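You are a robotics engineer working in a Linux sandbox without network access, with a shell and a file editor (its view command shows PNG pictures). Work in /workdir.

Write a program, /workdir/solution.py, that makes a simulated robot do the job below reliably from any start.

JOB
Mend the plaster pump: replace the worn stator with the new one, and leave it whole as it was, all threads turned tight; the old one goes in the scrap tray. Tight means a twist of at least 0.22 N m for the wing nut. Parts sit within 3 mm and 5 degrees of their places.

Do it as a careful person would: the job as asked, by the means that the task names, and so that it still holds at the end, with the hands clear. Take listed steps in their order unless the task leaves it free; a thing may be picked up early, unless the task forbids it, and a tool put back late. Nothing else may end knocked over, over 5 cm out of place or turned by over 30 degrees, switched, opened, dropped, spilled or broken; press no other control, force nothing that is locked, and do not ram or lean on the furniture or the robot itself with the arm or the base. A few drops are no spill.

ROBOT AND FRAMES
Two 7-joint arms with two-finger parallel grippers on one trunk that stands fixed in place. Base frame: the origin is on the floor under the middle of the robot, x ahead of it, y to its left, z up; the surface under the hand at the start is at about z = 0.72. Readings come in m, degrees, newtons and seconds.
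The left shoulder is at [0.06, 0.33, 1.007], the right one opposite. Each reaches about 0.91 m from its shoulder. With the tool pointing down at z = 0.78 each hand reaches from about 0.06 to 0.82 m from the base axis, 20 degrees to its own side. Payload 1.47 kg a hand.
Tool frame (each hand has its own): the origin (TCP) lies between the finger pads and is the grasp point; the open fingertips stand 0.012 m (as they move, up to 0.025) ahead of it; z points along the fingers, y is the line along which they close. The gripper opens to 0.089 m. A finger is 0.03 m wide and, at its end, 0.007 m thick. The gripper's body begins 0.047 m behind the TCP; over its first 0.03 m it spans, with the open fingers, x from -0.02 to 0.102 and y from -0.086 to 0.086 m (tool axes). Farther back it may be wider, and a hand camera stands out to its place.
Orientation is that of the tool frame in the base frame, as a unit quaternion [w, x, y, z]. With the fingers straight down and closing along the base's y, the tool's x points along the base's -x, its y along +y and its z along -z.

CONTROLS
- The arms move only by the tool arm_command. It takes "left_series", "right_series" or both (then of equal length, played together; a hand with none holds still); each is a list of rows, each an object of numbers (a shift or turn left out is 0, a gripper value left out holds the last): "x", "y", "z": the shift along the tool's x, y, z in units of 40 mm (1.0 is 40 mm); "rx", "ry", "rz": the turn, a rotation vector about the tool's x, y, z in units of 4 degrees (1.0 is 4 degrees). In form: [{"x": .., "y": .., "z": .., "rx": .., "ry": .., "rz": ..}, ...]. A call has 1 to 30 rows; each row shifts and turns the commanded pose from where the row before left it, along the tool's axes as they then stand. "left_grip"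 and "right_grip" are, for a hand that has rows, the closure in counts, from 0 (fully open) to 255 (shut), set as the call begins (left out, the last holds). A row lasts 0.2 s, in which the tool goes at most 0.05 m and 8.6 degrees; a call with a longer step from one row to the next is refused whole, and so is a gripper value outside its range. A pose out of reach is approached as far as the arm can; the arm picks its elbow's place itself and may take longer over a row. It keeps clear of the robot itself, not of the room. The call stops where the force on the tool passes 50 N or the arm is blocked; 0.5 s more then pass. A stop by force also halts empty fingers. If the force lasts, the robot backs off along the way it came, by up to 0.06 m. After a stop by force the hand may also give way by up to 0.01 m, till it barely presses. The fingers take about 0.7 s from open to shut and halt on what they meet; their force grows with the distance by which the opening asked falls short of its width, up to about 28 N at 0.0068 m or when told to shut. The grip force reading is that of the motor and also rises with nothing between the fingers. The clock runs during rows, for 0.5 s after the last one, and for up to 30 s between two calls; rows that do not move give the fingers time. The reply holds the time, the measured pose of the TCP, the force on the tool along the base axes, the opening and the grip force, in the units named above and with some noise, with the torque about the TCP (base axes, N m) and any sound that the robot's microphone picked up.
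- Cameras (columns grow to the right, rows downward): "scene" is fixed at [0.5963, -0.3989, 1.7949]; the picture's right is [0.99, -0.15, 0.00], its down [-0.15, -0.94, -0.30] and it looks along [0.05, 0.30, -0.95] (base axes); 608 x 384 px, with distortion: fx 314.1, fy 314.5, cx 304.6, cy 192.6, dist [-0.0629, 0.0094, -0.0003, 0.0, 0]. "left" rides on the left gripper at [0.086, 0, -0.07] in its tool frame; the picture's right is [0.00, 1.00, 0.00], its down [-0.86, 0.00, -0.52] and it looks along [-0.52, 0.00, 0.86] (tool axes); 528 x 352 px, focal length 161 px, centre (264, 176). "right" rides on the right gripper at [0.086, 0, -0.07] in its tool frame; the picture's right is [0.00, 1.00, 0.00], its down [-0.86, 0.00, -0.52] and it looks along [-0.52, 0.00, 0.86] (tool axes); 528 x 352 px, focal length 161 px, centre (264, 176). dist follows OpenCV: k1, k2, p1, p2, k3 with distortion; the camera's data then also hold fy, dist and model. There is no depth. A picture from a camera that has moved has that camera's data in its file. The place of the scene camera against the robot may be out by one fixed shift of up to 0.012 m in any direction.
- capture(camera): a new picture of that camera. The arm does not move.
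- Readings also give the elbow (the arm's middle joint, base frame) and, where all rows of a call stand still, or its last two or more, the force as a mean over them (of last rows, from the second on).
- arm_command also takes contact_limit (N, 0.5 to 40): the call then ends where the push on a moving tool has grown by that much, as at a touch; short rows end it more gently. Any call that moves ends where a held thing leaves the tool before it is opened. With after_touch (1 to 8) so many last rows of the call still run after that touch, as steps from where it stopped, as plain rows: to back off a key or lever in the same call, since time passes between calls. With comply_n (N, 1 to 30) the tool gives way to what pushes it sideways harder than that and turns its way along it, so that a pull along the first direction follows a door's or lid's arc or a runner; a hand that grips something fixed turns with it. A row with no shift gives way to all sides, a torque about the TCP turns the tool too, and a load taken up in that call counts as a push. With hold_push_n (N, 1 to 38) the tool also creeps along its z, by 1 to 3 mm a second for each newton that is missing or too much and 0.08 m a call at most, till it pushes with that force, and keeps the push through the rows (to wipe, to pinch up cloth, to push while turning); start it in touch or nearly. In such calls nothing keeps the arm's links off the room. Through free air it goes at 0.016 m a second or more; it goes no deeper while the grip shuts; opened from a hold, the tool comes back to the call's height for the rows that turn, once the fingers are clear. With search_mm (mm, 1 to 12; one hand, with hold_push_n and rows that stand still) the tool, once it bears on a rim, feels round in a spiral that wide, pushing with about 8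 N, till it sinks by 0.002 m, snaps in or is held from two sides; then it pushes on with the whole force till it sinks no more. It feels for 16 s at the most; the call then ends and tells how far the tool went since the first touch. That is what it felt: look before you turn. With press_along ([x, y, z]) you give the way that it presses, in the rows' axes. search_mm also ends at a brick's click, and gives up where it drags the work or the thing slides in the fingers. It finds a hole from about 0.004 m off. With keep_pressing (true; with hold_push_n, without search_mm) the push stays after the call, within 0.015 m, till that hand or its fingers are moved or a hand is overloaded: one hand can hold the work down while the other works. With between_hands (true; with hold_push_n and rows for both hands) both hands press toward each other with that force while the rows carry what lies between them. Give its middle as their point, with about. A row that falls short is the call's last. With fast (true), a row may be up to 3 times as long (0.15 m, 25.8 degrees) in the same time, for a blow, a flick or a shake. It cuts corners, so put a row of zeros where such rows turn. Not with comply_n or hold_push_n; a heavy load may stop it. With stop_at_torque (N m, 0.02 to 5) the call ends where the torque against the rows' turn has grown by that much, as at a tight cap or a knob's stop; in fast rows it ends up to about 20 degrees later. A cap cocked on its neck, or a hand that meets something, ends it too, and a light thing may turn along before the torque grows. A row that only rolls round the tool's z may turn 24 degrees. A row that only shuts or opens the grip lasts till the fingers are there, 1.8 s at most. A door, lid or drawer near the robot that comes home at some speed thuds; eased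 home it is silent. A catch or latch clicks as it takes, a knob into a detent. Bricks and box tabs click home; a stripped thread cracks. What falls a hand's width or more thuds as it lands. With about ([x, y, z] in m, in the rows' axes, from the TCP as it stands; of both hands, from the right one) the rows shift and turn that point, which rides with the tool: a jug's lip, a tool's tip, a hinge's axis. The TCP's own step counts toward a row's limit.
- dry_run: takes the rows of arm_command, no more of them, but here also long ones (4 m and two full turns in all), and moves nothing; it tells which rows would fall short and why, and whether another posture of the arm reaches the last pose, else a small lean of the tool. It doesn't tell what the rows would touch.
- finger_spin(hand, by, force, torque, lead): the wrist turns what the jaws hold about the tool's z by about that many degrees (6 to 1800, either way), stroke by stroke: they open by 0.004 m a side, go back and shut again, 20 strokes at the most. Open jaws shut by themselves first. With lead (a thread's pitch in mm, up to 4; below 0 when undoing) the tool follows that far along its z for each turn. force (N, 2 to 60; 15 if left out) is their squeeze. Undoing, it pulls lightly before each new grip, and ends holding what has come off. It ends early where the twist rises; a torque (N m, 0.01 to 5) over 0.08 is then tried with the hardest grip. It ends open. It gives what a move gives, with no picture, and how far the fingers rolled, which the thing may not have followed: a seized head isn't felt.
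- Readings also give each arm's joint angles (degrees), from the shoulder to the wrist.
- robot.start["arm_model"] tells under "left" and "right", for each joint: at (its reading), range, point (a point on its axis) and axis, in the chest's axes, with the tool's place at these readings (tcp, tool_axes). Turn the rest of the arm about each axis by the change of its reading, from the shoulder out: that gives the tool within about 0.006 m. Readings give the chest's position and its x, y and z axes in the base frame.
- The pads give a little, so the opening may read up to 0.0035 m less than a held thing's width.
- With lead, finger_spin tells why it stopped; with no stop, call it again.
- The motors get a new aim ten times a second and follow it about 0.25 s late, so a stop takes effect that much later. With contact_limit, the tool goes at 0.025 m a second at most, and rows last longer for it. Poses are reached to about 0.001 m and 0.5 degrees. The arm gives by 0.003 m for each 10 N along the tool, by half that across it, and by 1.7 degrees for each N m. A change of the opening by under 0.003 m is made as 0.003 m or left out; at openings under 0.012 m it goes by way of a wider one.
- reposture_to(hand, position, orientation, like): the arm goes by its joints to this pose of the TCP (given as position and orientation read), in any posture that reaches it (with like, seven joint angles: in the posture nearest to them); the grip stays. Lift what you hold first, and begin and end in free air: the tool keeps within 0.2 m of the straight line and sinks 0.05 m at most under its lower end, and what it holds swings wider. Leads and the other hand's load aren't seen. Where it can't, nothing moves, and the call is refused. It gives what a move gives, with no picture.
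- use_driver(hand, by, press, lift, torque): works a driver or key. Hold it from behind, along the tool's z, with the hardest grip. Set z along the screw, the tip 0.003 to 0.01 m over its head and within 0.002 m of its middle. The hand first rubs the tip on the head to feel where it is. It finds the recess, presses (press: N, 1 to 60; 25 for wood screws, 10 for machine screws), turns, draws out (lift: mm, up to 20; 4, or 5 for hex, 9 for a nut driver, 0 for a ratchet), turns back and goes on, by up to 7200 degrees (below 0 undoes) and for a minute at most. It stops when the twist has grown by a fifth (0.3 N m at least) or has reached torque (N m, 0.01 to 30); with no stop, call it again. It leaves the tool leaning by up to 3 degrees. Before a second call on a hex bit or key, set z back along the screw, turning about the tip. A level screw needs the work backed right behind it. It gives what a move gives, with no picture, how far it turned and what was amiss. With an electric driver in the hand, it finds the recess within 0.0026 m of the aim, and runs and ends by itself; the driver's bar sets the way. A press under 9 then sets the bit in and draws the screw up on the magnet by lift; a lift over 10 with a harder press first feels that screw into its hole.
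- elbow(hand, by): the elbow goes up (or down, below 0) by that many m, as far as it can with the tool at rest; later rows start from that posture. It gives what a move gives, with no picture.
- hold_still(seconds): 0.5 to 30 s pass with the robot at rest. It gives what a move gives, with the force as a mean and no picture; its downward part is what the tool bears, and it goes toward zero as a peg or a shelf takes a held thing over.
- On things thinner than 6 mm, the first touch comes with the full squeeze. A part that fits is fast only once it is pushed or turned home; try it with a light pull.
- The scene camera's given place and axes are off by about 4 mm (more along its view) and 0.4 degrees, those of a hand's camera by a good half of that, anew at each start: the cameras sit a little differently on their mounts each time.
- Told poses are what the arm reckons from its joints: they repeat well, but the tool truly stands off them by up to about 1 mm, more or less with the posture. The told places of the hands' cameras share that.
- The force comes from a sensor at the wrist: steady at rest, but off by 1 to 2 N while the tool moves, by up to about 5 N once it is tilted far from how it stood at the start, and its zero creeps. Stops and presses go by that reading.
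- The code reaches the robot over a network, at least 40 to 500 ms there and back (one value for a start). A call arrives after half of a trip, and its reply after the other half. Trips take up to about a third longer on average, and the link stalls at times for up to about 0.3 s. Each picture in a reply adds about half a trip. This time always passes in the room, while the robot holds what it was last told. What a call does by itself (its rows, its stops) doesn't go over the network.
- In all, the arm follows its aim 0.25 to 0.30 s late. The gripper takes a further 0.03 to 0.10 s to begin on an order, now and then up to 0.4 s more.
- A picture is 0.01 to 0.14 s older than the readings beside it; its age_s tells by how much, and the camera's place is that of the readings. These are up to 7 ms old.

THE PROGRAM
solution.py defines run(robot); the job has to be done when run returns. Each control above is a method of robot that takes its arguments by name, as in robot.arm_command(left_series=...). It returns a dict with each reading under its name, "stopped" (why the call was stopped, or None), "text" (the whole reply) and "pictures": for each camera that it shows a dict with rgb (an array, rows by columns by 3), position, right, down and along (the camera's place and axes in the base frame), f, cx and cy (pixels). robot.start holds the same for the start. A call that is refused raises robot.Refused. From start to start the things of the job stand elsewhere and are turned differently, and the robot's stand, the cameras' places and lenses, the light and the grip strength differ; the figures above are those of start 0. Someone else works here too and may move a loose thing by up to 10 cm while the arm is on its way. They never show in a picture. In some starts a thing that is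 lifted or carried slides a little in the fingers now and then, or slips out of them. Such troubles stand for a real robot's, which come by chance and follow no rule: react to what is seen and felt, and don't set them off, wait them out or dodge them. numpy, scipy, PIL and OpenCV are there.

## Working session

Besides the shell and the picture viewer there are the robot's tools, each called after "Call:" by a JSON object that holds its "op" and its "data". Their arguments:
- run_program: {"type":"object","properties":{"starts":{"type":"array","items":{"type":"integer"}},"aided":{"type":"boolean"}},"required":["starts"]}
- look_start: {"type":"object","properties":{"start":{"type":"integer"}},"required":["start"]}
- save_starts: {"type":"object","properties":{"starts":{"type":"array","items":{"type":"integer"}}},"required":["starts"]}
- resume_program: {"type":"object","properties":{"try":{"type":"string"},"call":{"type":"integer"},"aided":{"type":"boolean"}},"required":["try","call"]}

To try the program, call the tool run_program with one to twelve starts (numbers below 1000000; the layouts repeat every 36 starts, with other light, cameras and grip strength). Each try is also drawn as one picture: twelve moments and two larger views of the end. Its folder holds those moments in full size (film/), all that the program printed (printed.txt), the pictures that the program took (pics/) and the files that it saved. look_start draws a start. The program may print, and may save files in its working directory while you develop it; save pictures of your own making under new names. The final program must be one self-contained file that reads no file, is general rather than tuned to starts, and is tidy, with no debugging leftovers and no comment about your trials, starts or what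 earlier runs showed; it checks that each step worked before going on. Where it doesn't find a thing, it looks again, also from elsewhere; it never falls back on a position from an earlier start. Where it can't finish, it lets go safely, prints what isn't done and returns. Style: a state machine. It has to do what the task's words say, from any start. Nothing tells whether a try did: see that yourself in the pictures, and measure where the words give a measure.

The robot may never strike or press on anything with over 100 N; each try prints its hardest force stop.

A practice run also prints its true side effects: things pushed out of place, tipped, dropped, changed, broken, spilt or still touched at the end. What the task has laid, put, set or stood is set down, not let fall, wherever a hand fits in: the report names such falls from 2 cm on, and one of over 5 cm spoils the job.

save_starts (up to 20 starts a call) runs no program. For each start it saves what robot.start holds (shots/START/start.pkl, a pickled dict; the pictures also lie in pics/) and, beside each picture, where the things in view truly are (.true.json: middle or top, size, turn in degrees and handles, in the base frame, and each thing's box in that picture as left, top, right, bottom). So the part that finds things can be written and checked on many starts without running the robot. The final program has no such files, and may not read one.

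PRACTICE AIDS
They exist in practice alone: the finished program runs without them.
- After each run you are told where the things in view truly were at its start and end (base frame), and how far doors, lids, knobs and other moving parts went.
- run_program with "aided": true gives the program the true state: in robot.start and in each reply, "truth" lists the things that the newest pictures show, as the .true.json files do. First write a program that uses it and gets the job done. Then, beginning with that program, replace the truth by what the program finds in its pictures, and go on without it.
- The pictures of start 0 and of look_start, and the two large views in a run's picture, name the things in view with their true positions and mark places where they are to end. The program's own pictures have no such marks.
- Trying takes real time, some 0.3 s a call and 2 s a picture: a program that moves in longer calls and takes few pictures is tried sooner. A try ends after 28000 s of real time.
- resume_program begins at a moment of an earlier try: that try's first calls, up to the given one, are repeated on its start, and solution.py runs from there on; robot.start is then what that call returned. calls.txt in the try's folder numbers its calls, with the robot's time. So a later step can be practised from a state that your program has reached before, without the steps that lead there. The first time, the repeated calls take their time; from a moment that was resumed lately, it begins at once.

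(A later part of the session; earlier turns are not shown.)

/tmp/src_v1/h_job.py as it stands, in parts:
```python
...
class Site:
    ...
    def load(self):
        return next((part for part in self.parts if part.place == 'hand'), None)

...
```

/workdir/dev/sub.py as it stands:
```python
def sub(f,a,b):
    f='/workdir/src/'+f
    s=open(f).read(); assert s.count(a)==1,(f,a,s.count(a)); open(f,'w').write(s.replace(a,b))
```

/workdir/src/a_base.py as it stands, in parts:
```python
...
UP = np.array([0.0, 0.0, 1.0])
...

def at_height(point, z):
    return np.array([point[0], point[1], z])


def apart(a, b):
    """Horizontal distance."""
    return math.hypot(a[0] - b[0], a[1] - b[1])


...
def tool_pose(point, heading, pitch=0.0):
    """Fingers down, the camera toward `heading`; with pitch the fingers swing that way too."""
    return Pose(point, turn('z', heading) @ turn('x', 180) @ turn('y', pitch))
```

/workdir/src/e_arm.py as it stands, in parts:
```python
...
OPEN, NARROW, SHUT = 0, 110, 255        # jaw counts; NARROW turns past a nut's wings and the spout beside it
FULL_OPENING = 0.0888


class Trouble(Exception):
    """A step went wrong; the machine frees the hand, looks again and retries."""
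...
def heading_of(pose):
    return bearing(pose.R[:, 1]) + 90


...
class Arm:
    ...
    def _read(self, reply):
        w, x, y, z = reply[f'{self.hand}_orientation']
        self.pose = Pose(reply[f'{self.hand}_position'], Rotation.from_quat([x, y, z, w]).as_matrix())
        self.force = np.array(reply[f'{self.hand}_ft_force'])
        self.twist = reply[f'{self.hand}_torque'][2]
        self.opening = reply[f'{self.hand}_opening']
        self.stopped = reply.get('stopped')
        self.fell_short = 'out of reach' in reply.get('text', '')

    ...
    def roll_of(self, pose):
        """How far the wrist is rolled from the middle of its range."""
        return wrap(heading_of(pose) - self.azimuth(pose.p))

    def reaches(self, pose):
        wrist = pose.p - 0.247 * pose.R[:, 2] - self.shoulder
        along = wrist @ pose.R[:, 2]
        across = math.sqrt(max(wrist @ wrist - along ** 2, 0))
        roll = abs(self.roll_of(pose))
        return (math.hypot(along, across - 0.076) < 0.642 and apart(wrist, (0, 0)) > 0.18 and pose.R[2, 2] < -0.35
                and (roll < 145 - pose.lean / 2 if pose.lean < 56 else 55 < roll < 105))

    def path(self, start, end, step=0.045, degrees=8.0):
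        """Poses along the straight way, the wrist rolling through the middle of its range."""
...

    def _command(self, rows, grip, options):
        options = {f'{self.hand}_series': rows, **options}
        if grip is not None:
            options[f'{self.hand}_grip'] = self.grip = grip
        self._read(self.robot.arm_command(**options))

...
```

```bash
cd /workdir/dev; cat sub.py t_conf.py t_search.py t_plan.py build.py; head -20 t_fit.py
```

```text
def sub(f,a,b):
    f='/workdir/src/'+f
    s=open(f).read(); assert s.count(a)==1,(f,a,s.count(a)); open(f,'w').write(s.replace(a,b))
import sys; sys.path.insert(0,'/workdir/dev')
from rl import *
N={'flange':'outlet flange'}
ims=[]
for a in sys.argv[1:]:
    run,n=a.split(':'); n=int(n); s=site_of(run,n); v=pv(run,n); part=s.at('astray'); k=part.kind; pr=s.prisms(part)
    T=[t for t in tru(v,N.get(part.name,part.name))]; T=min(T,key=lambda t:np.linalg.norm(np.array(t['centre'])-part.middle),default=None)
    p=k.confirm([v],part.pose,pr)
    q,m=S.refine(k.shape,part.pose,[v],S.LEVEL,pr)
    print(a,part.name,'belief',part.middle.round(3),'yaw %.0f tilt %.0f'%(part.pose.yaw,np.degrees(np.arccos(np.clip(part.pose.R[2,2],-1,1)))),'truth',T and (T['centre'],T['yaw'],T['tilt']),'->',p and (p(k.shape.middle).round(3),round(p.yaw)),'m%.2f s%.2f p%.2f'%(m,S.sweep(k.shape,[q],[v],0,0.0015,pr,blur=0.7)[0][0],k.painted(q,[v],pr)))
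    ims.append(draw(v,[(k.shape,p or part.pose)],hiders=pr,size=300,pad=25))
    ims.append(draw(v,[(k.shape,p or part.pose)],hiders=[S.Prism(S.circle(0.05),-0.0,0.05,S.Pose(v.camera.p+0.1*(part.middle-v.camera.p)-(0,0,0.025)))],size=300,pad=25))
cv2.imwrite('/tmp/a.png',grid(ims,6))
import sys; sys.path.insert(0,'/workdir/dev')
from rl import *
N={'flange':'outlet flange'}
def case(run,n0):
    ns=[x for x in scans(run) if x[0]>=n0][0]
    s=site_of(run,ns[0]); part=s.at('astray') or s.worn
    V=[pv(run,n) for n in ns]; s.bench=bench_of(run)
    T={tuple(t['centre']):t for v in V for t in tru(v,N.get(part.name,part.name))}
    return ns,s,part,V,T
def one(run,n0,show=None):
    ns,s,part,V,T=case(run,n0); k=part.kind
    near=np.mean([v.camera.p for v in V],0); t0=time.time(); old=s.tray; mv=s.update_tray(V)
    p=s.search(part,V,near,0.3); pr=s.prisms(part); res='none'; dt=time.time()-t0
    if p:
        m=S.refine(k.shape,p,V,S.FREE,pr,reaches=(1.5,))[1]; s2=S.sweep(k.shape,[p],V,0,0.0015,pr,blur=0.7)[0][0]
        res='%s m%.2f s%.2f p%.2f tilt%.0f err%.0f'%(p(k.shape.middle).round(3),m,s2,k.painted(p,V,pr),np.degrees(np.arccos(np.clip(p.R[2,2],-1,1))),1e3*min([np.linalg.norm(p(k.shape.middle)-c) for c in T]+[9]))
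    print(run,ns[0],part.name,near[:2].round(2),[(t['centre'],t['tilt']) for t in T.values()],'->',res,'tray moved %.0f'%(1e3*S.apart(old.p,s.tray.p)) if mv else '','%.0fs'%dt,[('%.2f'%w,round(q[2]-0.72,3).item(),int(1e3*min(S.apart(q,c) for c in list(T)+[(9,9)]))) for w,q in []] if '-v' in sys.argv else '',flush=True)
    if show is not None:
        for v in V:
            if p: show.append(draw(v,[(k.shape,p)],hiders=pr,size=260,pad=25))
            elif T: show.append(draw(v,[(k.shape,S.Pose(np.array(list(T)[0])-k.shape.middle))],size=260,pad=35,hiders=k.shape.placed(S.Pose(np.array(list(T)[0])-k.shape.middle+(0,0,0.02)))))
    return p
if __name__=='__main__':
    ims=[]
    for a in [a for a in sys.argv[1:] if ':' in a]:
        r,n=a.split(':'); one(r if '_' in r else '019_start'+r,int(n),ims)
    cv2.imwrite('/tmp/a.png',grid(ims,6))
from t_search import *
import copy
def mk(run,n):
    s=site_of(run,n); s.bench=bench_of(run)
    class R: pass
    r=R(); r.start=pickle.load(open(f'/workdir/runs/{run}/start.pkl','rb')); s.arm=S.Arm(r,'left' if s.pump.p[1]>0 else 'right'); return s
def do(s,part,tag='',steps=4):
    for _ in range(steps):
        t0=time.time(); s.failed=[]
        try: g=s.best_grasp(part)
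        except S.Trouble as e: print(tag,part.name,e); return
        room=s.rate([g.tool],[g.width],part)[0][0]; ih=g.tool.inverse()*part.pose
        txt='%s %s tilt %.0f: w %.3f worth %.2f lean %.0f roll %.0f room %.0f tcp %s'%(tag,part.name,np.degrees(np.arccos(np.clip(part.pose.R[2,2],-1,1))),g.width,g.worth,g.tool.lean,s.arm.roll_of(g.tool),room*1e3,(ih.inverse().p*1e3).round().astype(int))
        if g.worth==S.READY and _>0: print(txt,'%.1fs'%(time.time()-t0)); return
        part.hold(g.tool); s.arm.opening=g.width; w,rest=s.rest_for(part)
        try: p=s.parking(part,w,rest)
        except S.Trouble as e: print(txt,e); return
        tool=p*part.in_hand.inverse()
        print(txt,'-> %.2f at'%w,np.round(s.pump.inverse()(p.p),2)[:2],'tilt %.0f lean %.0f side %.0f roll %.0f %.1fs'%(np.degrees(np.arccos(np.clip(p.R[2,2],-1,1))),tool.lean,np.degrees(np.arcsin(tool.R[2,1])),s.arm.roll_of(tool),time.time()-t0),flush=True)
        part.pose=part.kind.bedded(p,45); part.place='bench'
        if g.worth==S.READY: return
if __name__=='__main__':
    for run in sys.argv[1:]:
        s=mk(run,[n for n,w in pics(run) if not w.startswith(('find_pump','survey'))][0])
        for part in s.nuts+[s.flange,s.worn]: part.place='pump'; part.pose=part.seat if part not in s.nuts else part.seat*S.Pose((0,0,0),S.turn('z',40))
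        for part in s.nuts+[s.flange,s.worn,s.new]: do(s,part,'nominal')
        s.worn.place='astray'
        for part,rots in ((s.nuts[0],[S.turn('x',90),S.turn('x',180)]),(s.flange,[S.turn('x',111),S.turn('x',180)]),(s.new,[S.turn('y',90)]),(s.worn,[S.turn('y',90)])):
            for rot in rots:
                for yaw in (0,100,220):
                    s2=copy.deepcopy(s); p2=s2.parts[s.parts.index(part)]
                    p2.pose=S.Pose.upright(part.middle,0.72,yaw)*part.shape.resting(rot); p2.place='astray'; do(s2,p2,'y%d'%yaw,1 if part is s.worn else 4)
import sys; sys.path.insert(0,'/workdir/dev')
import cat
s=cat.source()
if len(sys.argv)>1: s+=open('/workdir/dev/wrap.py').read().replace('__DROP__',sys.argv[2] if len(sys.argv)>2 else '{}')
open('/workdir/solution.py','w').write(s); compile(s,'solution.py','exec'); print(len(s.split('\n')),'lines')
import sys; sys.path.insert(0,'/workdir/dev')
from t_class import *
import time
def draw(v,items,s=4,pad=12,hiders=(),size=400):
    P=np.concatenate([v.project(p(sh.corners)) for sh,p in items]); c=(P.max(0)+P.min(0))/2; h=min(200,(P.max(0)-P.min(0)).max()/2+pad); s=size/(2*h)
    M=np.array([[s,0,size/2-s*c[0]],[0,s,size/2-s*c[1]]]); im=cv2.warpAffine(v.rgb[:,:,::-1].astype(np.uint8),M,(size,size),flags=cv2.INTER_CUBIC)
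    for sh,p in items:
        i,px,n=sh.edges(p,v,hiders)
        if len(i)==0: continue
        o,ct=S.find_edges(v,px,n,1.5)
        for q,oo,cc in zip(px,o,ct): cv2.circle(im,tuple(np.rint((q*s+M[:,2])*8).astype(int)),8,(0,255,0) if cc>0.06 and abs(oo)<1 else (0,0,255),-1,cv2.LINE_AA,3)
    return im
TR={1:(0.65761,-0.21213,-45),2:(0.515,0.465,0),6:(0.69296,-0.24749,-45),23:(0.665,0.365,0)}
if __name__=='__main__':
    ims=[]
    for st,t in TR.items():
        for names in (['s0','s1','s2'],['c0','c1','c2'],['c0','c1'],['s0','s1','s2','c0','c1','c2']):
            V=[pk(f'runs/015_start{st}/{n}.pkl') for n in names]; t0=time.time()
            sc,p=S.sweep(S.PUMP,[S.Pose.upright((t[0]+0.008,t[1]-0.011),0.72,t[2]+d) for d in (-10,-6,-2,2,6,10)],V,0.02,0.003)[0]
            m=np.zeros(6); p,q=S.refine(S.PUMP,p,V,mount=m,reaches=(6,5,4,3,2.5,2,1.5,1.5))
```

```bash
cd /workdir/dev; cat > t_kin.py <<'E'
import pickle,glob,re,numpy as np,math
def wrist_angles(p,R,shoulder):
    z=R[...,2]; knuckle=p-0.247*z-shoulder; fore=knuckle
    unit=lambda v:v/np.linalg.norm(v,axis=-1,keepdims=True)
    dot=lambda a,b:(a*b).sum(-1,keepdims=True)
    for _ in range(4):
        out=unit(fore-dot(fore,z)*z)
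        wrist=knuckle-0.076*out
        st=np.linalg.norm(wrist,axis=-1,keepdims=True)
        el=np.arcsin(wrist[...,2:]/st)-np.arccos(np.clip((st**2+0.3512**2-0.2977**2)/(2*st*0.3512),-1,1))-0.2225
        lev=unit(wrist*(1,1,0))
        fore=lev*np.cos(el)+np.array([0,0,1.])*np.sin(el)
    j6=np.degrees(np.arccos(dot(fore,z)))
    j5=np.degrees(np.arccos(np.clip(dot(unit(np.cross(fore,z)),np.cross([0,0,1.],lev)),-1,1)))
    j7=np.degrees(np.arccos(np.clip(dot(out,R[...,0]),-1,1)))
    return st[...,0],j5[...,0],j6[...,0],j7[...,0]
rows=[]
for d in sorted(glob.glob('/workdir/runs/02[01]_*')+glob.glob('/workdir/runs/019_*')):
    try: recs=pickle.load(open(d+'/recs.pkl','rb'))
    except Exception: continue
    J={}
    for l in open(d+'/log.txt'):
        m=re.match(r'(\d+) .*J \[([^]]*)\](.*)',l)
        if m: J[int(m[1])]=([int(x) for x in m[2].split(',')],m[3])
    if not J: continue
    side=1 if recs[10][3][1]>0 else -1
    for n,t,who,p,R,op,T in recs[8:]:
        if n in J: rows.append((d.split('/')[-1],n,who,np.array(wrist_angles(p,R,np.array([0.06,0.33*side,1.007]))),J[n][0],J[n][1],math.degrees(math.acos(min(1,abs(R[2,2]))))))
print(len(rows))
E=np.array([[r[3][1]-abs(r[4][4]),r[3][2]-r[4][5],r[3][3]-abs(r[4][6]),abs(r[4][2]),r[6]] for r in rows])
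for lo,hi in((0,5),(5,15),(15,30),(30,60),(60,180)):
    k=(E[:,3]>=lo)&(E[:,3]<hi); print(lo,hi,k.sum(),np.percentile(abs(E[k,:3]),[50,95],axis=0).round(1).tolist() if k.any() else '')
seen=set()
for r in rows:
    if ('reach' in r[5] or abs(r[4][2])>70 or r[4][5]<10) and (r[0],r[1]//12) not in seen:
        seen.add((r[0],r[1]//12)); print(r[0],r[1],r[2][-30:],r[3].round(2).tolist(),r[4],'l%.0f'%r[6],r[5][:70])
E
python3 t_kin.py | head -70
```

```text
9782
0 5 1194 [[0.8, 0.3, 0.6], [2.9, 0.6, 1.9]]
5 15 2405 [[4.7, 0.3, 2.8], [9.7, 0.9, 5.9]]
15 30 1899 [[10.9, 0.8, 6.3], [19.9, 4.8, 11.8]]
30 60 1915 [[27.7, 9.2, 15.2], [91.3, 57.0, 54.4]]
60 180 2369 [[48.9, 14.0, 23.6], [95.4, 54.1, 56.5]]
019_start10 155 retrieve/pick/close_in/travel [0.57, 67.98, 5.84, 178.78] [2, 45, -2, 107, 18, -23, -8] l50   
019_start10 157 retrieve/pick/close_in/align [0.57, 67.31, 5.9, 179.25] [2, 45, -2, 108, 18, -23, -8] l50   
019_start10 226 recover [0.65, 0.36, 130.51, 119.86] [-4, 27, 4, 21, -3, 132, 121] l1   ['right hand out of reach, approached as far as the arm can: row 3 (
019_start10 228 recover [0.65, 0.31, 129.83, 119.9] [-4, 26, 4, 21, -3, 132, 121] l0   ['right hand out of reach, approached as far as the arm can: row 1 (
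019_start10 240 recover [0.65, 0.36, 130.93, 119.96] [-4, 26, 4, 22, -3, 132, 121] l1   ['right hand out of reach, approached as far as the arm can: row 1 (
019_start11 139 retrieve/find/scan/roll [0.62, 0.22, 81.17, 120.05] [31, 60, -74, 54, 57, 96, 99] l0   
019_start11 171 recover [0.34, 31.29, 40.81, 103.24] [83, -1, -77, 140, 30, 40, -102] l20   
019_start11 229 tator/fit/pick/close_in/travel [0.56, 1.68, 42.91, 4.14] [145, -49, -135, 81, -41, 51, 19] l15   
019_start11 240 retrieve/find/scan/travel [0.52, 0.66, 67.76, 120.14] [142, -21, -133, 96, -17, 70, 131] l1   
019_start11 252 retrieve/find/scan/roll [0.56, 0.73, 71.38, 120.38] [163, -34, -128, 84, -28, 76, 136] l1   
019_start11 310 retrieve/find/scan/roll [0.52, 0.94, 67.67, 120.43] [61, 48, -85, 93, 47, 84, 90] l1   
019_start11 312 retrieve/find/scan/travel [0.56, 0.73, 71.52, 120.31] [70, 50, -77, 81, 48, 86, 93] l1   
019_start11 326 retrieve/find/scan/travel [0.35, 0.63, 64.0, 120.05] [107, 52, -121, 135, 43, 82, 82] l1   
019_start11 336 retrieve/find/scan/roll [0.62, 0.93, 81.65, 0.49] [161, -48, -138, 55, -30, 86, 13] l1   
019_start11 348 retrieve/find/scan/jaws [0.62, 0.69, 81.66, 119.66] [168, -60, -107, 54, -57, 96, -99] l1   
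019_start11 361 recover/release/jaws [0.39, 0.41, 62.92, 119.78] [155, 26, -121, 129, 24, 68, -140] l1   
019_start11 373 retrieve/find/scan/roll [0.56, 0.5, 70.99, 0.03] [154, -46, -107, 82, -44, 84, 25] l0   
019_start11 391 retrieve/find/scan/travel [0.62, 0.54, 81.03, 119.74] [150, -71, -84, 53, -79, 106, -96] l1   
019_start11 396 retrieve/find/scan/roll [0.62, 0.73, 81.89, 120.16] [151, -66, -94, 52, -69, 102, 143] l1   
019_start11 408 retrieve/find/scan/roll [0.62, 0.78, 81.54, 0.55] [167, -71, -84, 52, -79, 107, 25] l1   
019_start11 950 retrieve/find/scan/travel [0.52, 0.66, 67.61, 120.43] [124, -64, -81, 92, -64, 98, 158] l1   
019_start11 960 retrieve/find/scan/roll [0.56, 0.57, 71.45, 0.56] [154, -72, -78, 79, -75, 106, 35] l1   
019_start11 978 retrieve/find/scan/travel [0.62, 0.78, 81.58, 120.25] [156, -52, -126, 55, -40, 89, 136] l1   
019_start11 985 retrieve/find/scan/travel [0.53, 0.99, 68.65, 119.67] [115, -56, -89, 90, -57, 91, -87] l1   
019_start11 997 retrieve/find/scan/roll [0.62, 0.36, 81.81, 120.07] [167, -63, -101, 53, -62, 98, -98] l0   
019_start11 1057 retrieve/find/scan/travel [0.39, 0.59, 62.91, 119.74] [-58, 41, 114, 128, -38, 76, -88] l1   
019_start12 133 retrieve/find/scan/roll [0.53, 0.08, 68.71, 120.19] [-17, 38, 72, 91, -37, 78, -97] l0   
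019_start12 221 retrieve/find/scan/travel [0.58, 0.14, 75.01, 120.35] [157, -58, -99, 71, -56, 93, -93] l0   
019_start12 228 recover/release/jaws [0.58, 0.15, 74.37, 119.88] [167, -39, -130, 74, -30, 80, 136] l0   
019_start12 240 retrieve/find/scan/roll [0.44, 0.12, 63.45, 0.37] [104, -46, -78, 115, -45, 81, 35] l0   
019_start12 252 retrieve/find/scan/jaws [0.62, 0.28, 81.66, 120.12] [153, -66, -94, 52, -68, 101, -97] l0   
019_start12 265 retrieve/find/scan/travel [0.62, 0.15, 81.32, 120.21] [131, -67, -93, 53, -70, 102, -97] l0   
019_start12 460 retrieve/find/scan/roll [0.53, 0.09, 69.07, 120.02] [163, -74, -74, 87, -75, 107, 159] l0   
019_start12 476 retrieve/find/scan/travel [0.62, 0.1, 81.39, 120.1] [154, -77, -72, 52, -91, 112, 145] l0   
019_start12 481 retrieve/find/scan/roll [0.62, 0.0, 81.3, 120.31] [154, -77, -72, 52, -90, 112, -96] l0   
019_start12 493 retrieve/find/scan/roll [0.62, 0.25, 81.39, 0.1] [133, -77, -73, 52, -90, 112, 25] l0   
019_start12 525 retrieve/find/scan/roll [0.44, 0.11, 63.12, 120.08] [94, -19, -81, 118, -21, 66, -104] l0   
019_start12 528 retrieve/find/scan/jaws [0.53, 0.17, 68.68, 119.7] [165, -35, -113, 91, -33, 76, -99] l0   
019_start12 541 retrieve/find/scan/travel [0.62, 0.16, 81.47, 120.16] [171, -62, -104, 53, -59, 97, -99] l0   
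019_start12 553 retrieve/find/scan/roll [0.62, 0.22, 81.12, 120.16] [132, -62, -101, 54, -61, 98, -98] l0   
019_start12 620 retrieve/find/scan/travel [0.54, 0.0, 69.18, 119.86] [-109, -42, 105, 89, 42, 81, 94] l0   
019_start12 625 retrieve/find/scan/roll [0.54, 0.02, 69.48, 120.06] [-133, -23, 146, 91, 13, 71, -129] l0   
019_start12 636 retrieve/find/scan/travel [0.44, 0.23, 63.37, 119.62] [-87, -30, 81, 117, 31, 71, 96] l0   
019_start12 678 retrieve/find/scan/travel [0.58, 0.33, 74.66, 119.8] [-118, -62, 93, 71, 63, 97, 91] l0   
019_start12 685 recover/release/jaws [0.58, 0.15, 74.83, 120.0] [-124, -44, 122, 73, 36, 83, -139] l0   
019_start12 697 retrieve/find/scan/roll [0.44, 0.27, 63.61, 0.42] [-89, -34, 81, 116, 36, 74, -28] l0   
019_start12 736 retrieve/find/scan/travel [0.58, 0.15, 73.54, 119.78] [-115, -64, 89, 73, 66, 98, 89] l0   
019_start12 744 recover [0.59, 0.1, 80.75, 119.84] [-122, -44, 116, 69, 38, 89, -139] l0   
019_start12 757 retrieve/find/scan/roll [0.44, 0.03, 63.53, 120.25] [-76, -11, 78, 118, 12, 64, -129] l0   
019_start12 769 retrieve/find/scan/roll [0.62, 0.11, 81.65, 0.06] [-147, -59, 108, 53, 55, 95, -20] l0   
019_start12 780 retrieve/find/scan/travel [0.62, 0.04, 81.98, 120.06] [-167, -64, 99, 52, 64, 100, 98] l0   
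019_start12 794 retrieve/find/scan/travel [0.54, 0.34, 69.49, 119.85] [-107, -63, 85, 86, 64, 97, 85] l0   
019_start12 804 retrieve/find/scan/jaws [0.53, 0.17, 68.81, 119.94] [-96, -32, 117, 92, 30, 75, -139] l0   
019_start12 852 retrieve/find/scan/travel [0.54, 0.16, 69.33, 120.1] [-107, -63, 85, 86, 63, 96, 85] l0   
019_start12 864 retrieve/find/scan/roll [0.53, 0.23, 68.71, 0.26] [-89, -47, 98, 90, 47, 84, -29] l0   
019_start12 910 retrieve/find/scan/travel [0.58, 0.14, 74.57, 119.96] [-117, -64, 89, 72, 66, 99, 90] l0   
019_start12 913 retrieve/find/scan/roll [0.58, 0.27, 74.26, 0.25] [-117, -56, 100, 73, 54, 92, -27] l0   
019_start12 924 retrieve/find/scan/roll [0.53, 0.12, 68.84, 120.19] [-89, -64, 83, 88, 64, 97, 84] l0   
019_start12 936 retrieve/find/scan/roll [0.53, 0.39, 68.8, 0.07] [-89, -45, 101, 90, 45, 83, -27] l0   
019_start12 948 retrieve/find/scan/jaws [0.62, 0.09, 81.23, 119.91] [-132, -53, 122, 55, 43, 90, -137] l0   
019_start12 968 retrieve/find/scan/travel [0.58, 0.38, 74.4, 119.73] [-117, -64, 89, 71, 66, 99, 90] l0   
019_start12 973 retrieve/find/scan/roll [0.58, 0.15, 74.62, 120.12] [-122, -45, 118, 73, 40, 84, -141] l0   
019_start12 984 retrieve/find/scan/travel [0.44, 0.06, 63.45, 120.18] [-98, -63, 72, 114, 58, 94, 77] l0   
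019_start12 996 retrieve/find/scan/roll [0.53, 0.09, 68.96, 119.98] [-88, -59, 87, 89, 59, 93, 86] l0   Traceback (most recent call last):
  File "/workdir/dev/t_kin.py", line 36, in <module>
    seen.add((r[0],r[1]//12)); print(r[0],r[1],r[2][-30:],r[3].round(2).tolist(),r[4],'l%.0f'%r[6],r[5][:70])
                               ~~~~~^^^^^^^^^^^^^^^^^^^^^^^^^^^^^^^^^^^^^^^^^^^^^^^^^^^^^^^^^^^^^^^^^^^^^^^^^
BrokenPipeError: [Errno 32] Broken pipe
```

```bash
cd /workdir/dev; python3 - <<'E'
import re,glob
for d in sorted(glob.glob('/workdir/runs/02[01]_*')):
    out=[];prev=None;last=0
    for l in open(d+'/log.txt'):
        m=re.match(r'(\d+) t\d+ (\S+) .* (l\d+) .*J \[([^]]*)\](.*)',l)
        if not m or int(m[1])<8: continue
        J=[int(x) for x in m[4].split(',')]
        bad=abs(J[2])>70 or J[5]<5 or abs(J[0])>110
        if bad!=prev and len(out)<7 and (bad or prev): out.append(f'{m[1]} {m[2][-28:]} {m[3]} {J} {"BAD" if bad else "ok"}')
        if 'reach' in m[5] and int(m[1])>last+10 and len(out)<9: out.append(f'{m[1]} {m[2][-28:]} {m[3]} {J} REACH {m[5][50:150]}'); last=int(m[1])
        prev=bad
    print(d[-11:],*out,sep='\n    ')
E
```

```text
020_start18
020_start19
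020_start20
020_start21
020_start22
020_start24
    116 tor/fit/pick/close_in/travel l0 [107, -29, -105, 122, -35, 55, 7] BAD
    133 nge/fit/pick/close_in/travel l0 [70, -17, -67, 155, -28, 35, 28] ok
    137 fit_flange/fit/pick/close_in l0 [123, -12, -122, 156, -31, 20, 29] BAD
    300 inspect/stow/home l0 [-7, -38, 0, 110, 0, 107, 1] ok
020_start25
020_start26
    153 ark/put_down/let_go/back_off l61 [6, 84, 24, 23, 29, 104, 63] REACH he arm can: row 3 (row 3: the arm is stretched; short by 0.018 m and 0.0 degrees)']
    165 recover/back_off l60 [0, 83, 41, 27, 13, 102, 66] REACH he arm can: row 1 (row 1: the arm is stretched; short by 0.017 m and 0.0 degrees)']
    177 recover/back_off l60 [-1, 84, 46, 24, 8, 104, 68] REACH he arm can: row 1 (row 1: the arm is stretched; short by 0.009 m and 0.0 degrees)']
021_start25
021_start26
    243 etrieve/park/put_down/travel l18 [22, 65, 7, 26, 2, 106, 25] REACH he arm can: row 22 (row 22: the arm is stretched; short by 0.004 m and 5.0 degrees)', 'stops so far:
    256 recover/park/put_down/travel l44 [0, 46, 26, 21, 30, 130, 84] REACH he arm can: row 3 (row 3: the arm is stretched; short by 0.013 m and 7.0 degrees)', 'stops so far: 1
021_start27
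    218 etrieve/pick/close_in/travel l45 [-45, 60, 73, 137, 44, -40, -91] BAD
    228 etrieve/pick/close_in/travel l45 [5, 23, 14, 124, 144, 12, -160] ok
    325 retrieve/find/scan/travel l0 [125, -67, -76, 100, -65, 98, -79] BAD
    332 retrieve/find/scan/travel l0 [47, -64, -40, 152, -35, 86, 157] ok
    340 etrieve/pick/close_in/travel l0 [65, -95, -71, 172, -72, 98, -39] BAD
    343 recover/back_off l0 [67, -97, -64, 170, -65, 101, -38] ok
    351 etrieve/pick/close_in/travel l30 [42, -65, -90, 149, -45, 72, 78] BAD
021_start28
    61 etrieve/park/put_down/travel l32 [-2, 18, 23, 132, 96, 0, -109] BAD
    67 retrieve/find/scan/travel l0 [-2, 7, 16, 108, -2, 65, -118] ok
    74 etrieve/pick/close_in/travel l45 [125, -36, -124, 158, -3, -35, -43] BAD
    88 unscrew_nut/close_in/travel l24 [168, -68, -119, 27, 149, -96, -84] REACH the arm can: row 8 (row 8: joint 6 at its end (1 is at the shoulder); short by 0.016 m and 5.0 degre
    91 unwind/stow/home l0 [-6, -38, -1, 110, 0, 107, 1] ok
    101 unscrew_nut/close_in/travel l0 [10, 39, 3, 19, -2, 121, -90] REACH the arm can: row 16 (row 16: the arm is stretched; short by 0.007 m and 2.0 degrees)']
    113 unscrew_nut/close_in/travel l0 [7, 38, 14, 22, -10, 121, 50] REACH the arm can: row 10 (row 10: the arm is stretched; short by 0.017 m and 1.0 degrees)']
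    125 unscrew_nut/close_in/travel l0 [10, 41, 3, 16, -2, 123, -90] REACH the arm can: row 16 (row 16: the arm is stretched; short by 0.007 m and 2.0 degrees)']
    137 unscrew_nut/close_in/travel l0 [7, 38, 16, 22, -11, 120, 50] REACH the arm can: row 10 (row 10: the arm is stretched; short by 0.017 m and 1.0 degrees)']
021_start29
021_start30
    128 _stator/pick/close_in/travel l46 [149, -36, -135, 145, 20, -41, -37] BAD
    131 retrieve/find/scan/travel l0 [48, 34, -52, 83, 27, 76, -136] ok
    134 retrieve/find/scan/roll l0 [58, 46, -73, 82, 44, 83, -25] BAD
    145 _stator/pick/close_in/travel l0 [78, 40, -68, 122, 49, 52, -33] ok
    152 scrap_stator/travel l0 [102, 35, -71, 118, 41, 57, -26] BAD
    154 scrap_stator/put_down/travel l0 [97, 40, -63, 119, 48, 51, -30] ok
    170 _stator/fit/over_seat/travel l15 [74, 53, -78, 88, 45, 67, 25] BAD
    1698 retrieve/find/scan/roll l0 [-8, 59, 60, 43, 132, -95, -177] REACH the arm can: row 1 (row 1: joint 6, 7 at its end (1 is at the shoulder); short by 0.002 m and 4.0 de
021_start31
021_start32
    217 retrieve/find/scan/travel l0 [133, -64, -91, 67, -66, 99, -92] BAD
    260 retrieve/find/scan/travel l0 [74, -66, -61, 132, -53, 94, -73] ok
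```

```bash
cd /workdir/dev; cp -r ../src src_v31; python3 - <<'E'
from sub import sub
sub('a_base.py','''def at_height(point, z):''','''def unit(vectors):
    return vectors / (np.linalg.norm(vectors, axis=-1, keepdims=True) + 1e-12)


def dot(a, b):
    return (a * b).sum(-1)


def at_height(point, z):''')
sub('e_arm.py','''    def reaches(self, pose):
        wrist = pose.p - 0.247 * pose.R[:, 2] - self.shoulder
        along = wrist @ pose.R[:, 2]
        across = math.sqrt(max(wrist @ wrist - along ** 2, 0))
        roll = abs(self.roll_of(pose))
        return (math.hypot(along, across - 0.076) < 0.642 and apart(wrist, (0, 0)) > 0.18 and pose.R[2, 2] < -0.35
                and (roll < 145 - pose.lean / 2 if pose.lean < 56 else 55 < roll < 105))
''','''    def within(self, point, least, most):
        """The point, moved level toward or away from the shoulder till it lies so far from it."""
        distance = apart(point, self.shoulder)
        return at_height(self.shoulder + (point - self.shoulder) * np.clip(distance, least, most) / distance, point[2])

    def reaches(self, poses):
        """Which of these poses the arm takes with its elbow up and its wrist well within its ranges."""
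        x, _, z = np.array([pose.R for pose in poses]).reshape(-1, 3, 3).transpose(2, 0, 1)
        knuckle = forearm = np.array([pose.p for pose in poses]).reshape(-1, 3) - HAND * z - self.shoulder
        for _ in range(4):
            offset = unit(forearm - dot(forearm, z)[:, None] * z)
            wrist = knuckle - WRIST_OFFSET * offset
            stretch, ahead = np.linalg.norm(wrist, axis=1), unit(wrist * (1, 1, 0))
            bend = np.arccos(np.minimum((stretch ** 2 + FOREARM ** 2 - UPPER_ARM ** 2) / (2 * stretch * FOREARM), 1))
            slope = (np.arcsin(wrist[:, 2] / stretch) - bend - FOREARM_KINK)[:, None]
            forearm = ahead * np.cos(slope) + UP * np.sin(slope)
        return ((stretch < 0.642) & (dot(wrist, ahead) > 0.18) & (z[:, 2] < -0.35) & (dot(forearm, z) < 0.94)
                & (dot(unit(np.cross(forearm, z)), np.cross(UP, ahead)) > -0.2) & (dot(offset, x) > -0.85))

    @property
    def contorted(self):
        return abs(self.joints[0]) > 110 or abs(self.joints[2]) > 70 or self.joints[5] < 0
''')
sub('e_arm.py','''FULL_OPENING = 0.0888
''','''FULL_OPENING = 0.0888
UPPER_ARM, FOREARM, WRIST_OFFSET, HAND = 0.2977, 0.3512, 0.076, 0.247
FOREARM_KINK = math.radians(12.75)      # of the forearm's axis, against the line from elbow to wrist
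''')
sub('e_arm.py','''        self.opening = reply[f'{self.hand}_opening']
''','''        self.opening = reply[f'{self.hand}_opening']
        self.joints = reply[f'{self.hand}_joint angles']
''')
sub('e_arm.py','''    def _command(self''','''    def route(self, start, end, step):
        """The straight way, or, if more of it is within reach, one that passes an upright pose."""
        straight = self.path(start, end, step)
        middle = straight[len(straight) // 2]
        via = tool_pose(self.within(middle.p, 0.35, 0.55), heading_of(middle))
        return min(straight, self.path(start, via, step) + self.path(via, end, step),
                   key=lambda way: max(2, np.sum(~self.reaches(way))))

    def _command(self''')
E
python3 t_conf.py 021_start27:219 021_start27:229 021_start27:259 021_start27:273 021_start27:308 021_start25:256 021_start25:287 021_start32:113 021_start31:193
```

```text
021_start27:219 wing nut belief [0.61  0.118 0.728] yaw -126 tilt 90 truth ([0.608, 0.119, 0.728], 54.0, 90) -> None m0.82 s0.33 p0.93
021_start27:229 wing nut belief [0.61  0.118 0.728] yaw -125 tilt 90 truth ([0.608, 0.119, 0.728], 54.0, 90) -> None m0.83 s0.30 p0.98
021_start27:259 wing nut belief [0.568 0.242 0.728] yaw 88 tilt 90 truth ([0.567, 0.242, 0.728], -91.0, 90) -> (array([0.568, 0.242, 0.728]), 94) m0.68 s0.37 p1.79
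021_start27:273 wing nut belief [0.569 0.237 0.728] yaw 92 tilt 90 truth ([0.568, 0.237, 0.728], -89.0, 90) -> (array([0.569, 0.237, 0.728]), 98) m0.74 s0.38 p1.80
021_start27:308 wing nut belief [0.574 0.246 0.728] yaw 99 tilt 90 truth ([0.577, 0.244, 0.728], -88.0, 120) -> None m0.54 s0.04 p1.19
021_start25:256 wing nut belief [ 0.609 -0.202  0.732] yaw 169 tilt 0 truth ([0.609, -0.201, 0.731], -11.0, 0) -> None m0.81 s0.39 p0.03
021_start25:287 wing nut belief [ 0.645 -0.043  0.728] yaw -23 tilt 90 truth ([0.609, -0.201, 0.731], -11.0, 0) -> None m0.46 s0.13 p0.37
021_start32:113 wing nut belief [0.46  0.289 0.728] yaw 61 tilt 90 truth ([0.462, 0.288, 0.728], 60.0, 90) -> (array([0.461, 0.289, 0.728]), 69) m0.73 s0.40 p1.72
021_start31:193 wing nut belief [0.614 0.089 0.732] yaw -60 tilt 0 truth ([0.605, 0.075, 0.731], -75.0, 0) -> None m0.12 s0.07 p-0.49
```

View /tmp/a.png

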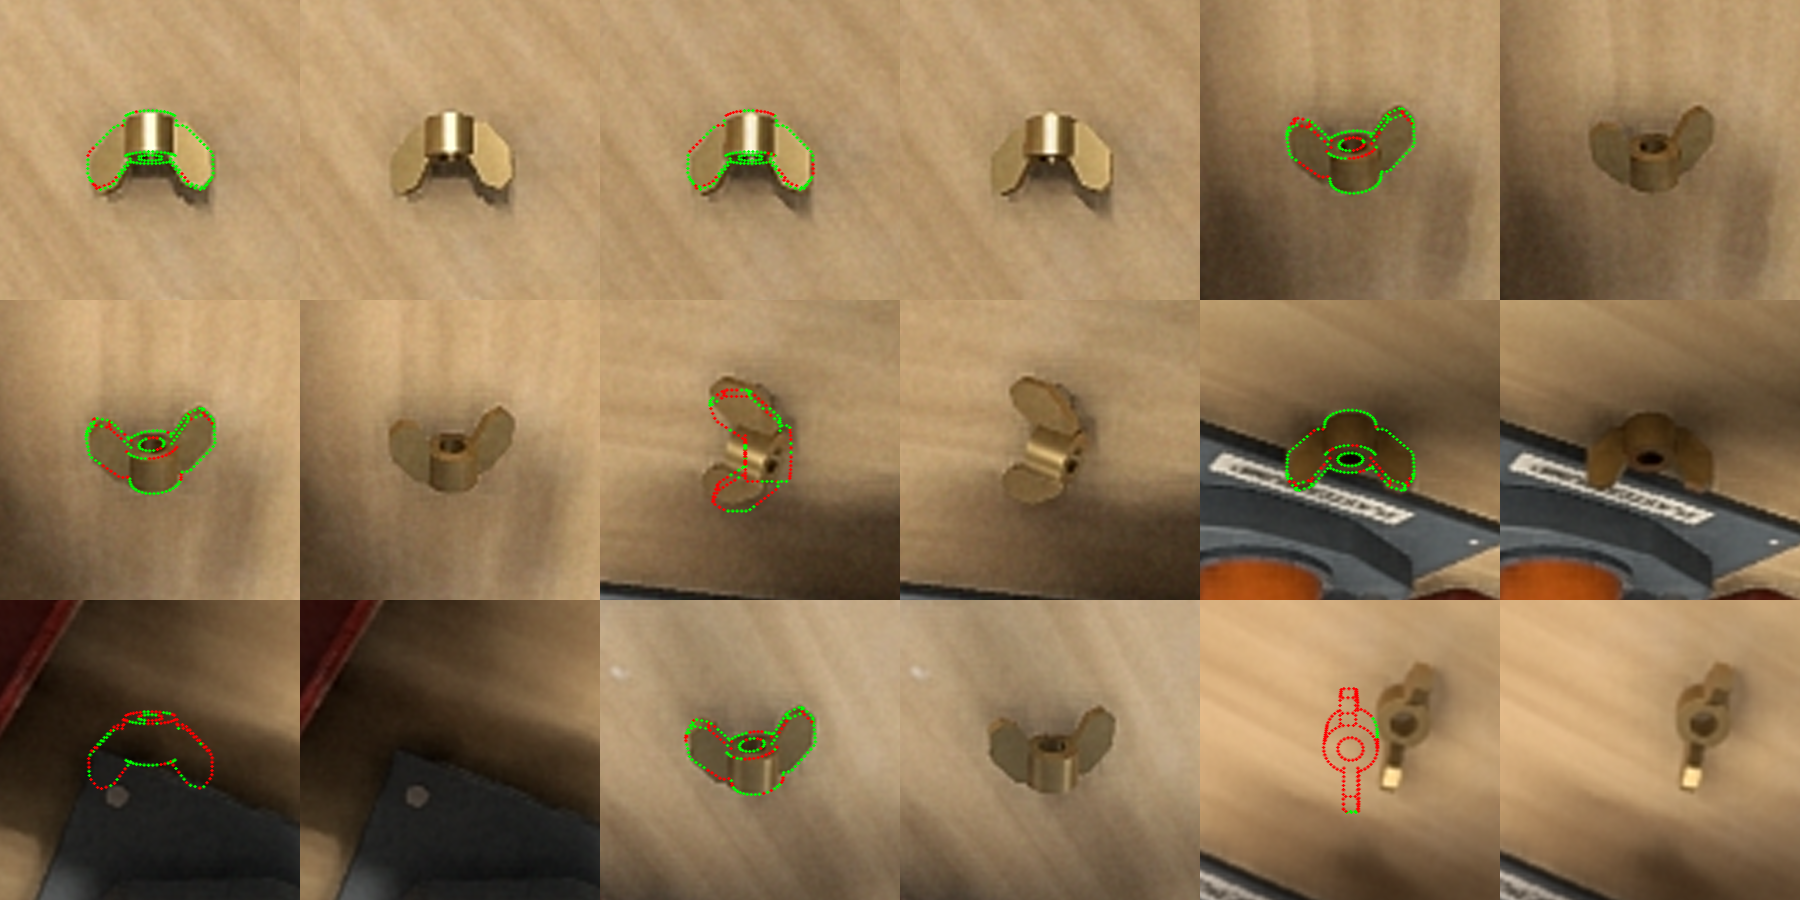

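```bash
cd /workdir; for d in runs/017_* runs/018_* runs/019_* runs/020_* runs/021_*; do echo "$d: $(grep -E 'left the tool' $d/log.txt | awk '{print $1":"$3}' | sed -E 's/put_down/pd/;s/travel/tr/' | tr '\n' ' ' | cut -c1-220)"; done
```

```text
runs/017_start0: 141:fit_stator/over_seat/tr 
runs/017_start1: 229:start_nut/tr 
runs/017_start2: 
runs/017_start23: 
runs/018_start0: 
runs/018_start1: 135:fit_stator/fit/over_seat/tr 
runs/018_start3: 
runs/018_start4: 
runs/018_start5: 210:start_nut/tr 
runs/018_start7: 
runs/018_start8: 112:scrap_stator/tr 194:start_nut/pick/feel 
runs/018_start9: 
runs/019_start10: 
runs/019_start11: 
runs/019_start12: 
runs/019_start13: 
runs/019_start14: 
runs/019_start15: 
runs/019_start16: 
runs/019_start17: 
runs/020_start18: 
runs/020_start19: 
runs/020_start20: 
runs/020_start21: 
runs/020_start22: 51:unscrew_nut/park/pd/tr 
runs/020_start24: 
runs/020_start25: 44:unscrew_nut/park/pd/tr 129:lift_flange/park/pd/feel 
runs/020_start26: 132:fit_stator/fit/over_seat/tr 
runs/021_start25: 186:fit_flange/fit/pick/feel 226:start_nut/pick/feel 244:start_nut/tr 465:start_nut/tr 
runs/021_start26: 106:scrap_stator/tr 
runs/021_start27: 93:lift_flange/park/pd/tr 
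runs/021_start28: 
runs/021_start29: 
runs/021_start30: 185:fit_flange/fit/pick/feel 658:start_nut/park/pd/feel 1034:start_nut/pick/feel 1661:start_nut/park/pd/align 1690:start_nut/park/pd/tr 1730:start_nut/pick/feel 1792:start_nut/tr 
runs/021_start31: 
runs/021_start32: 
```

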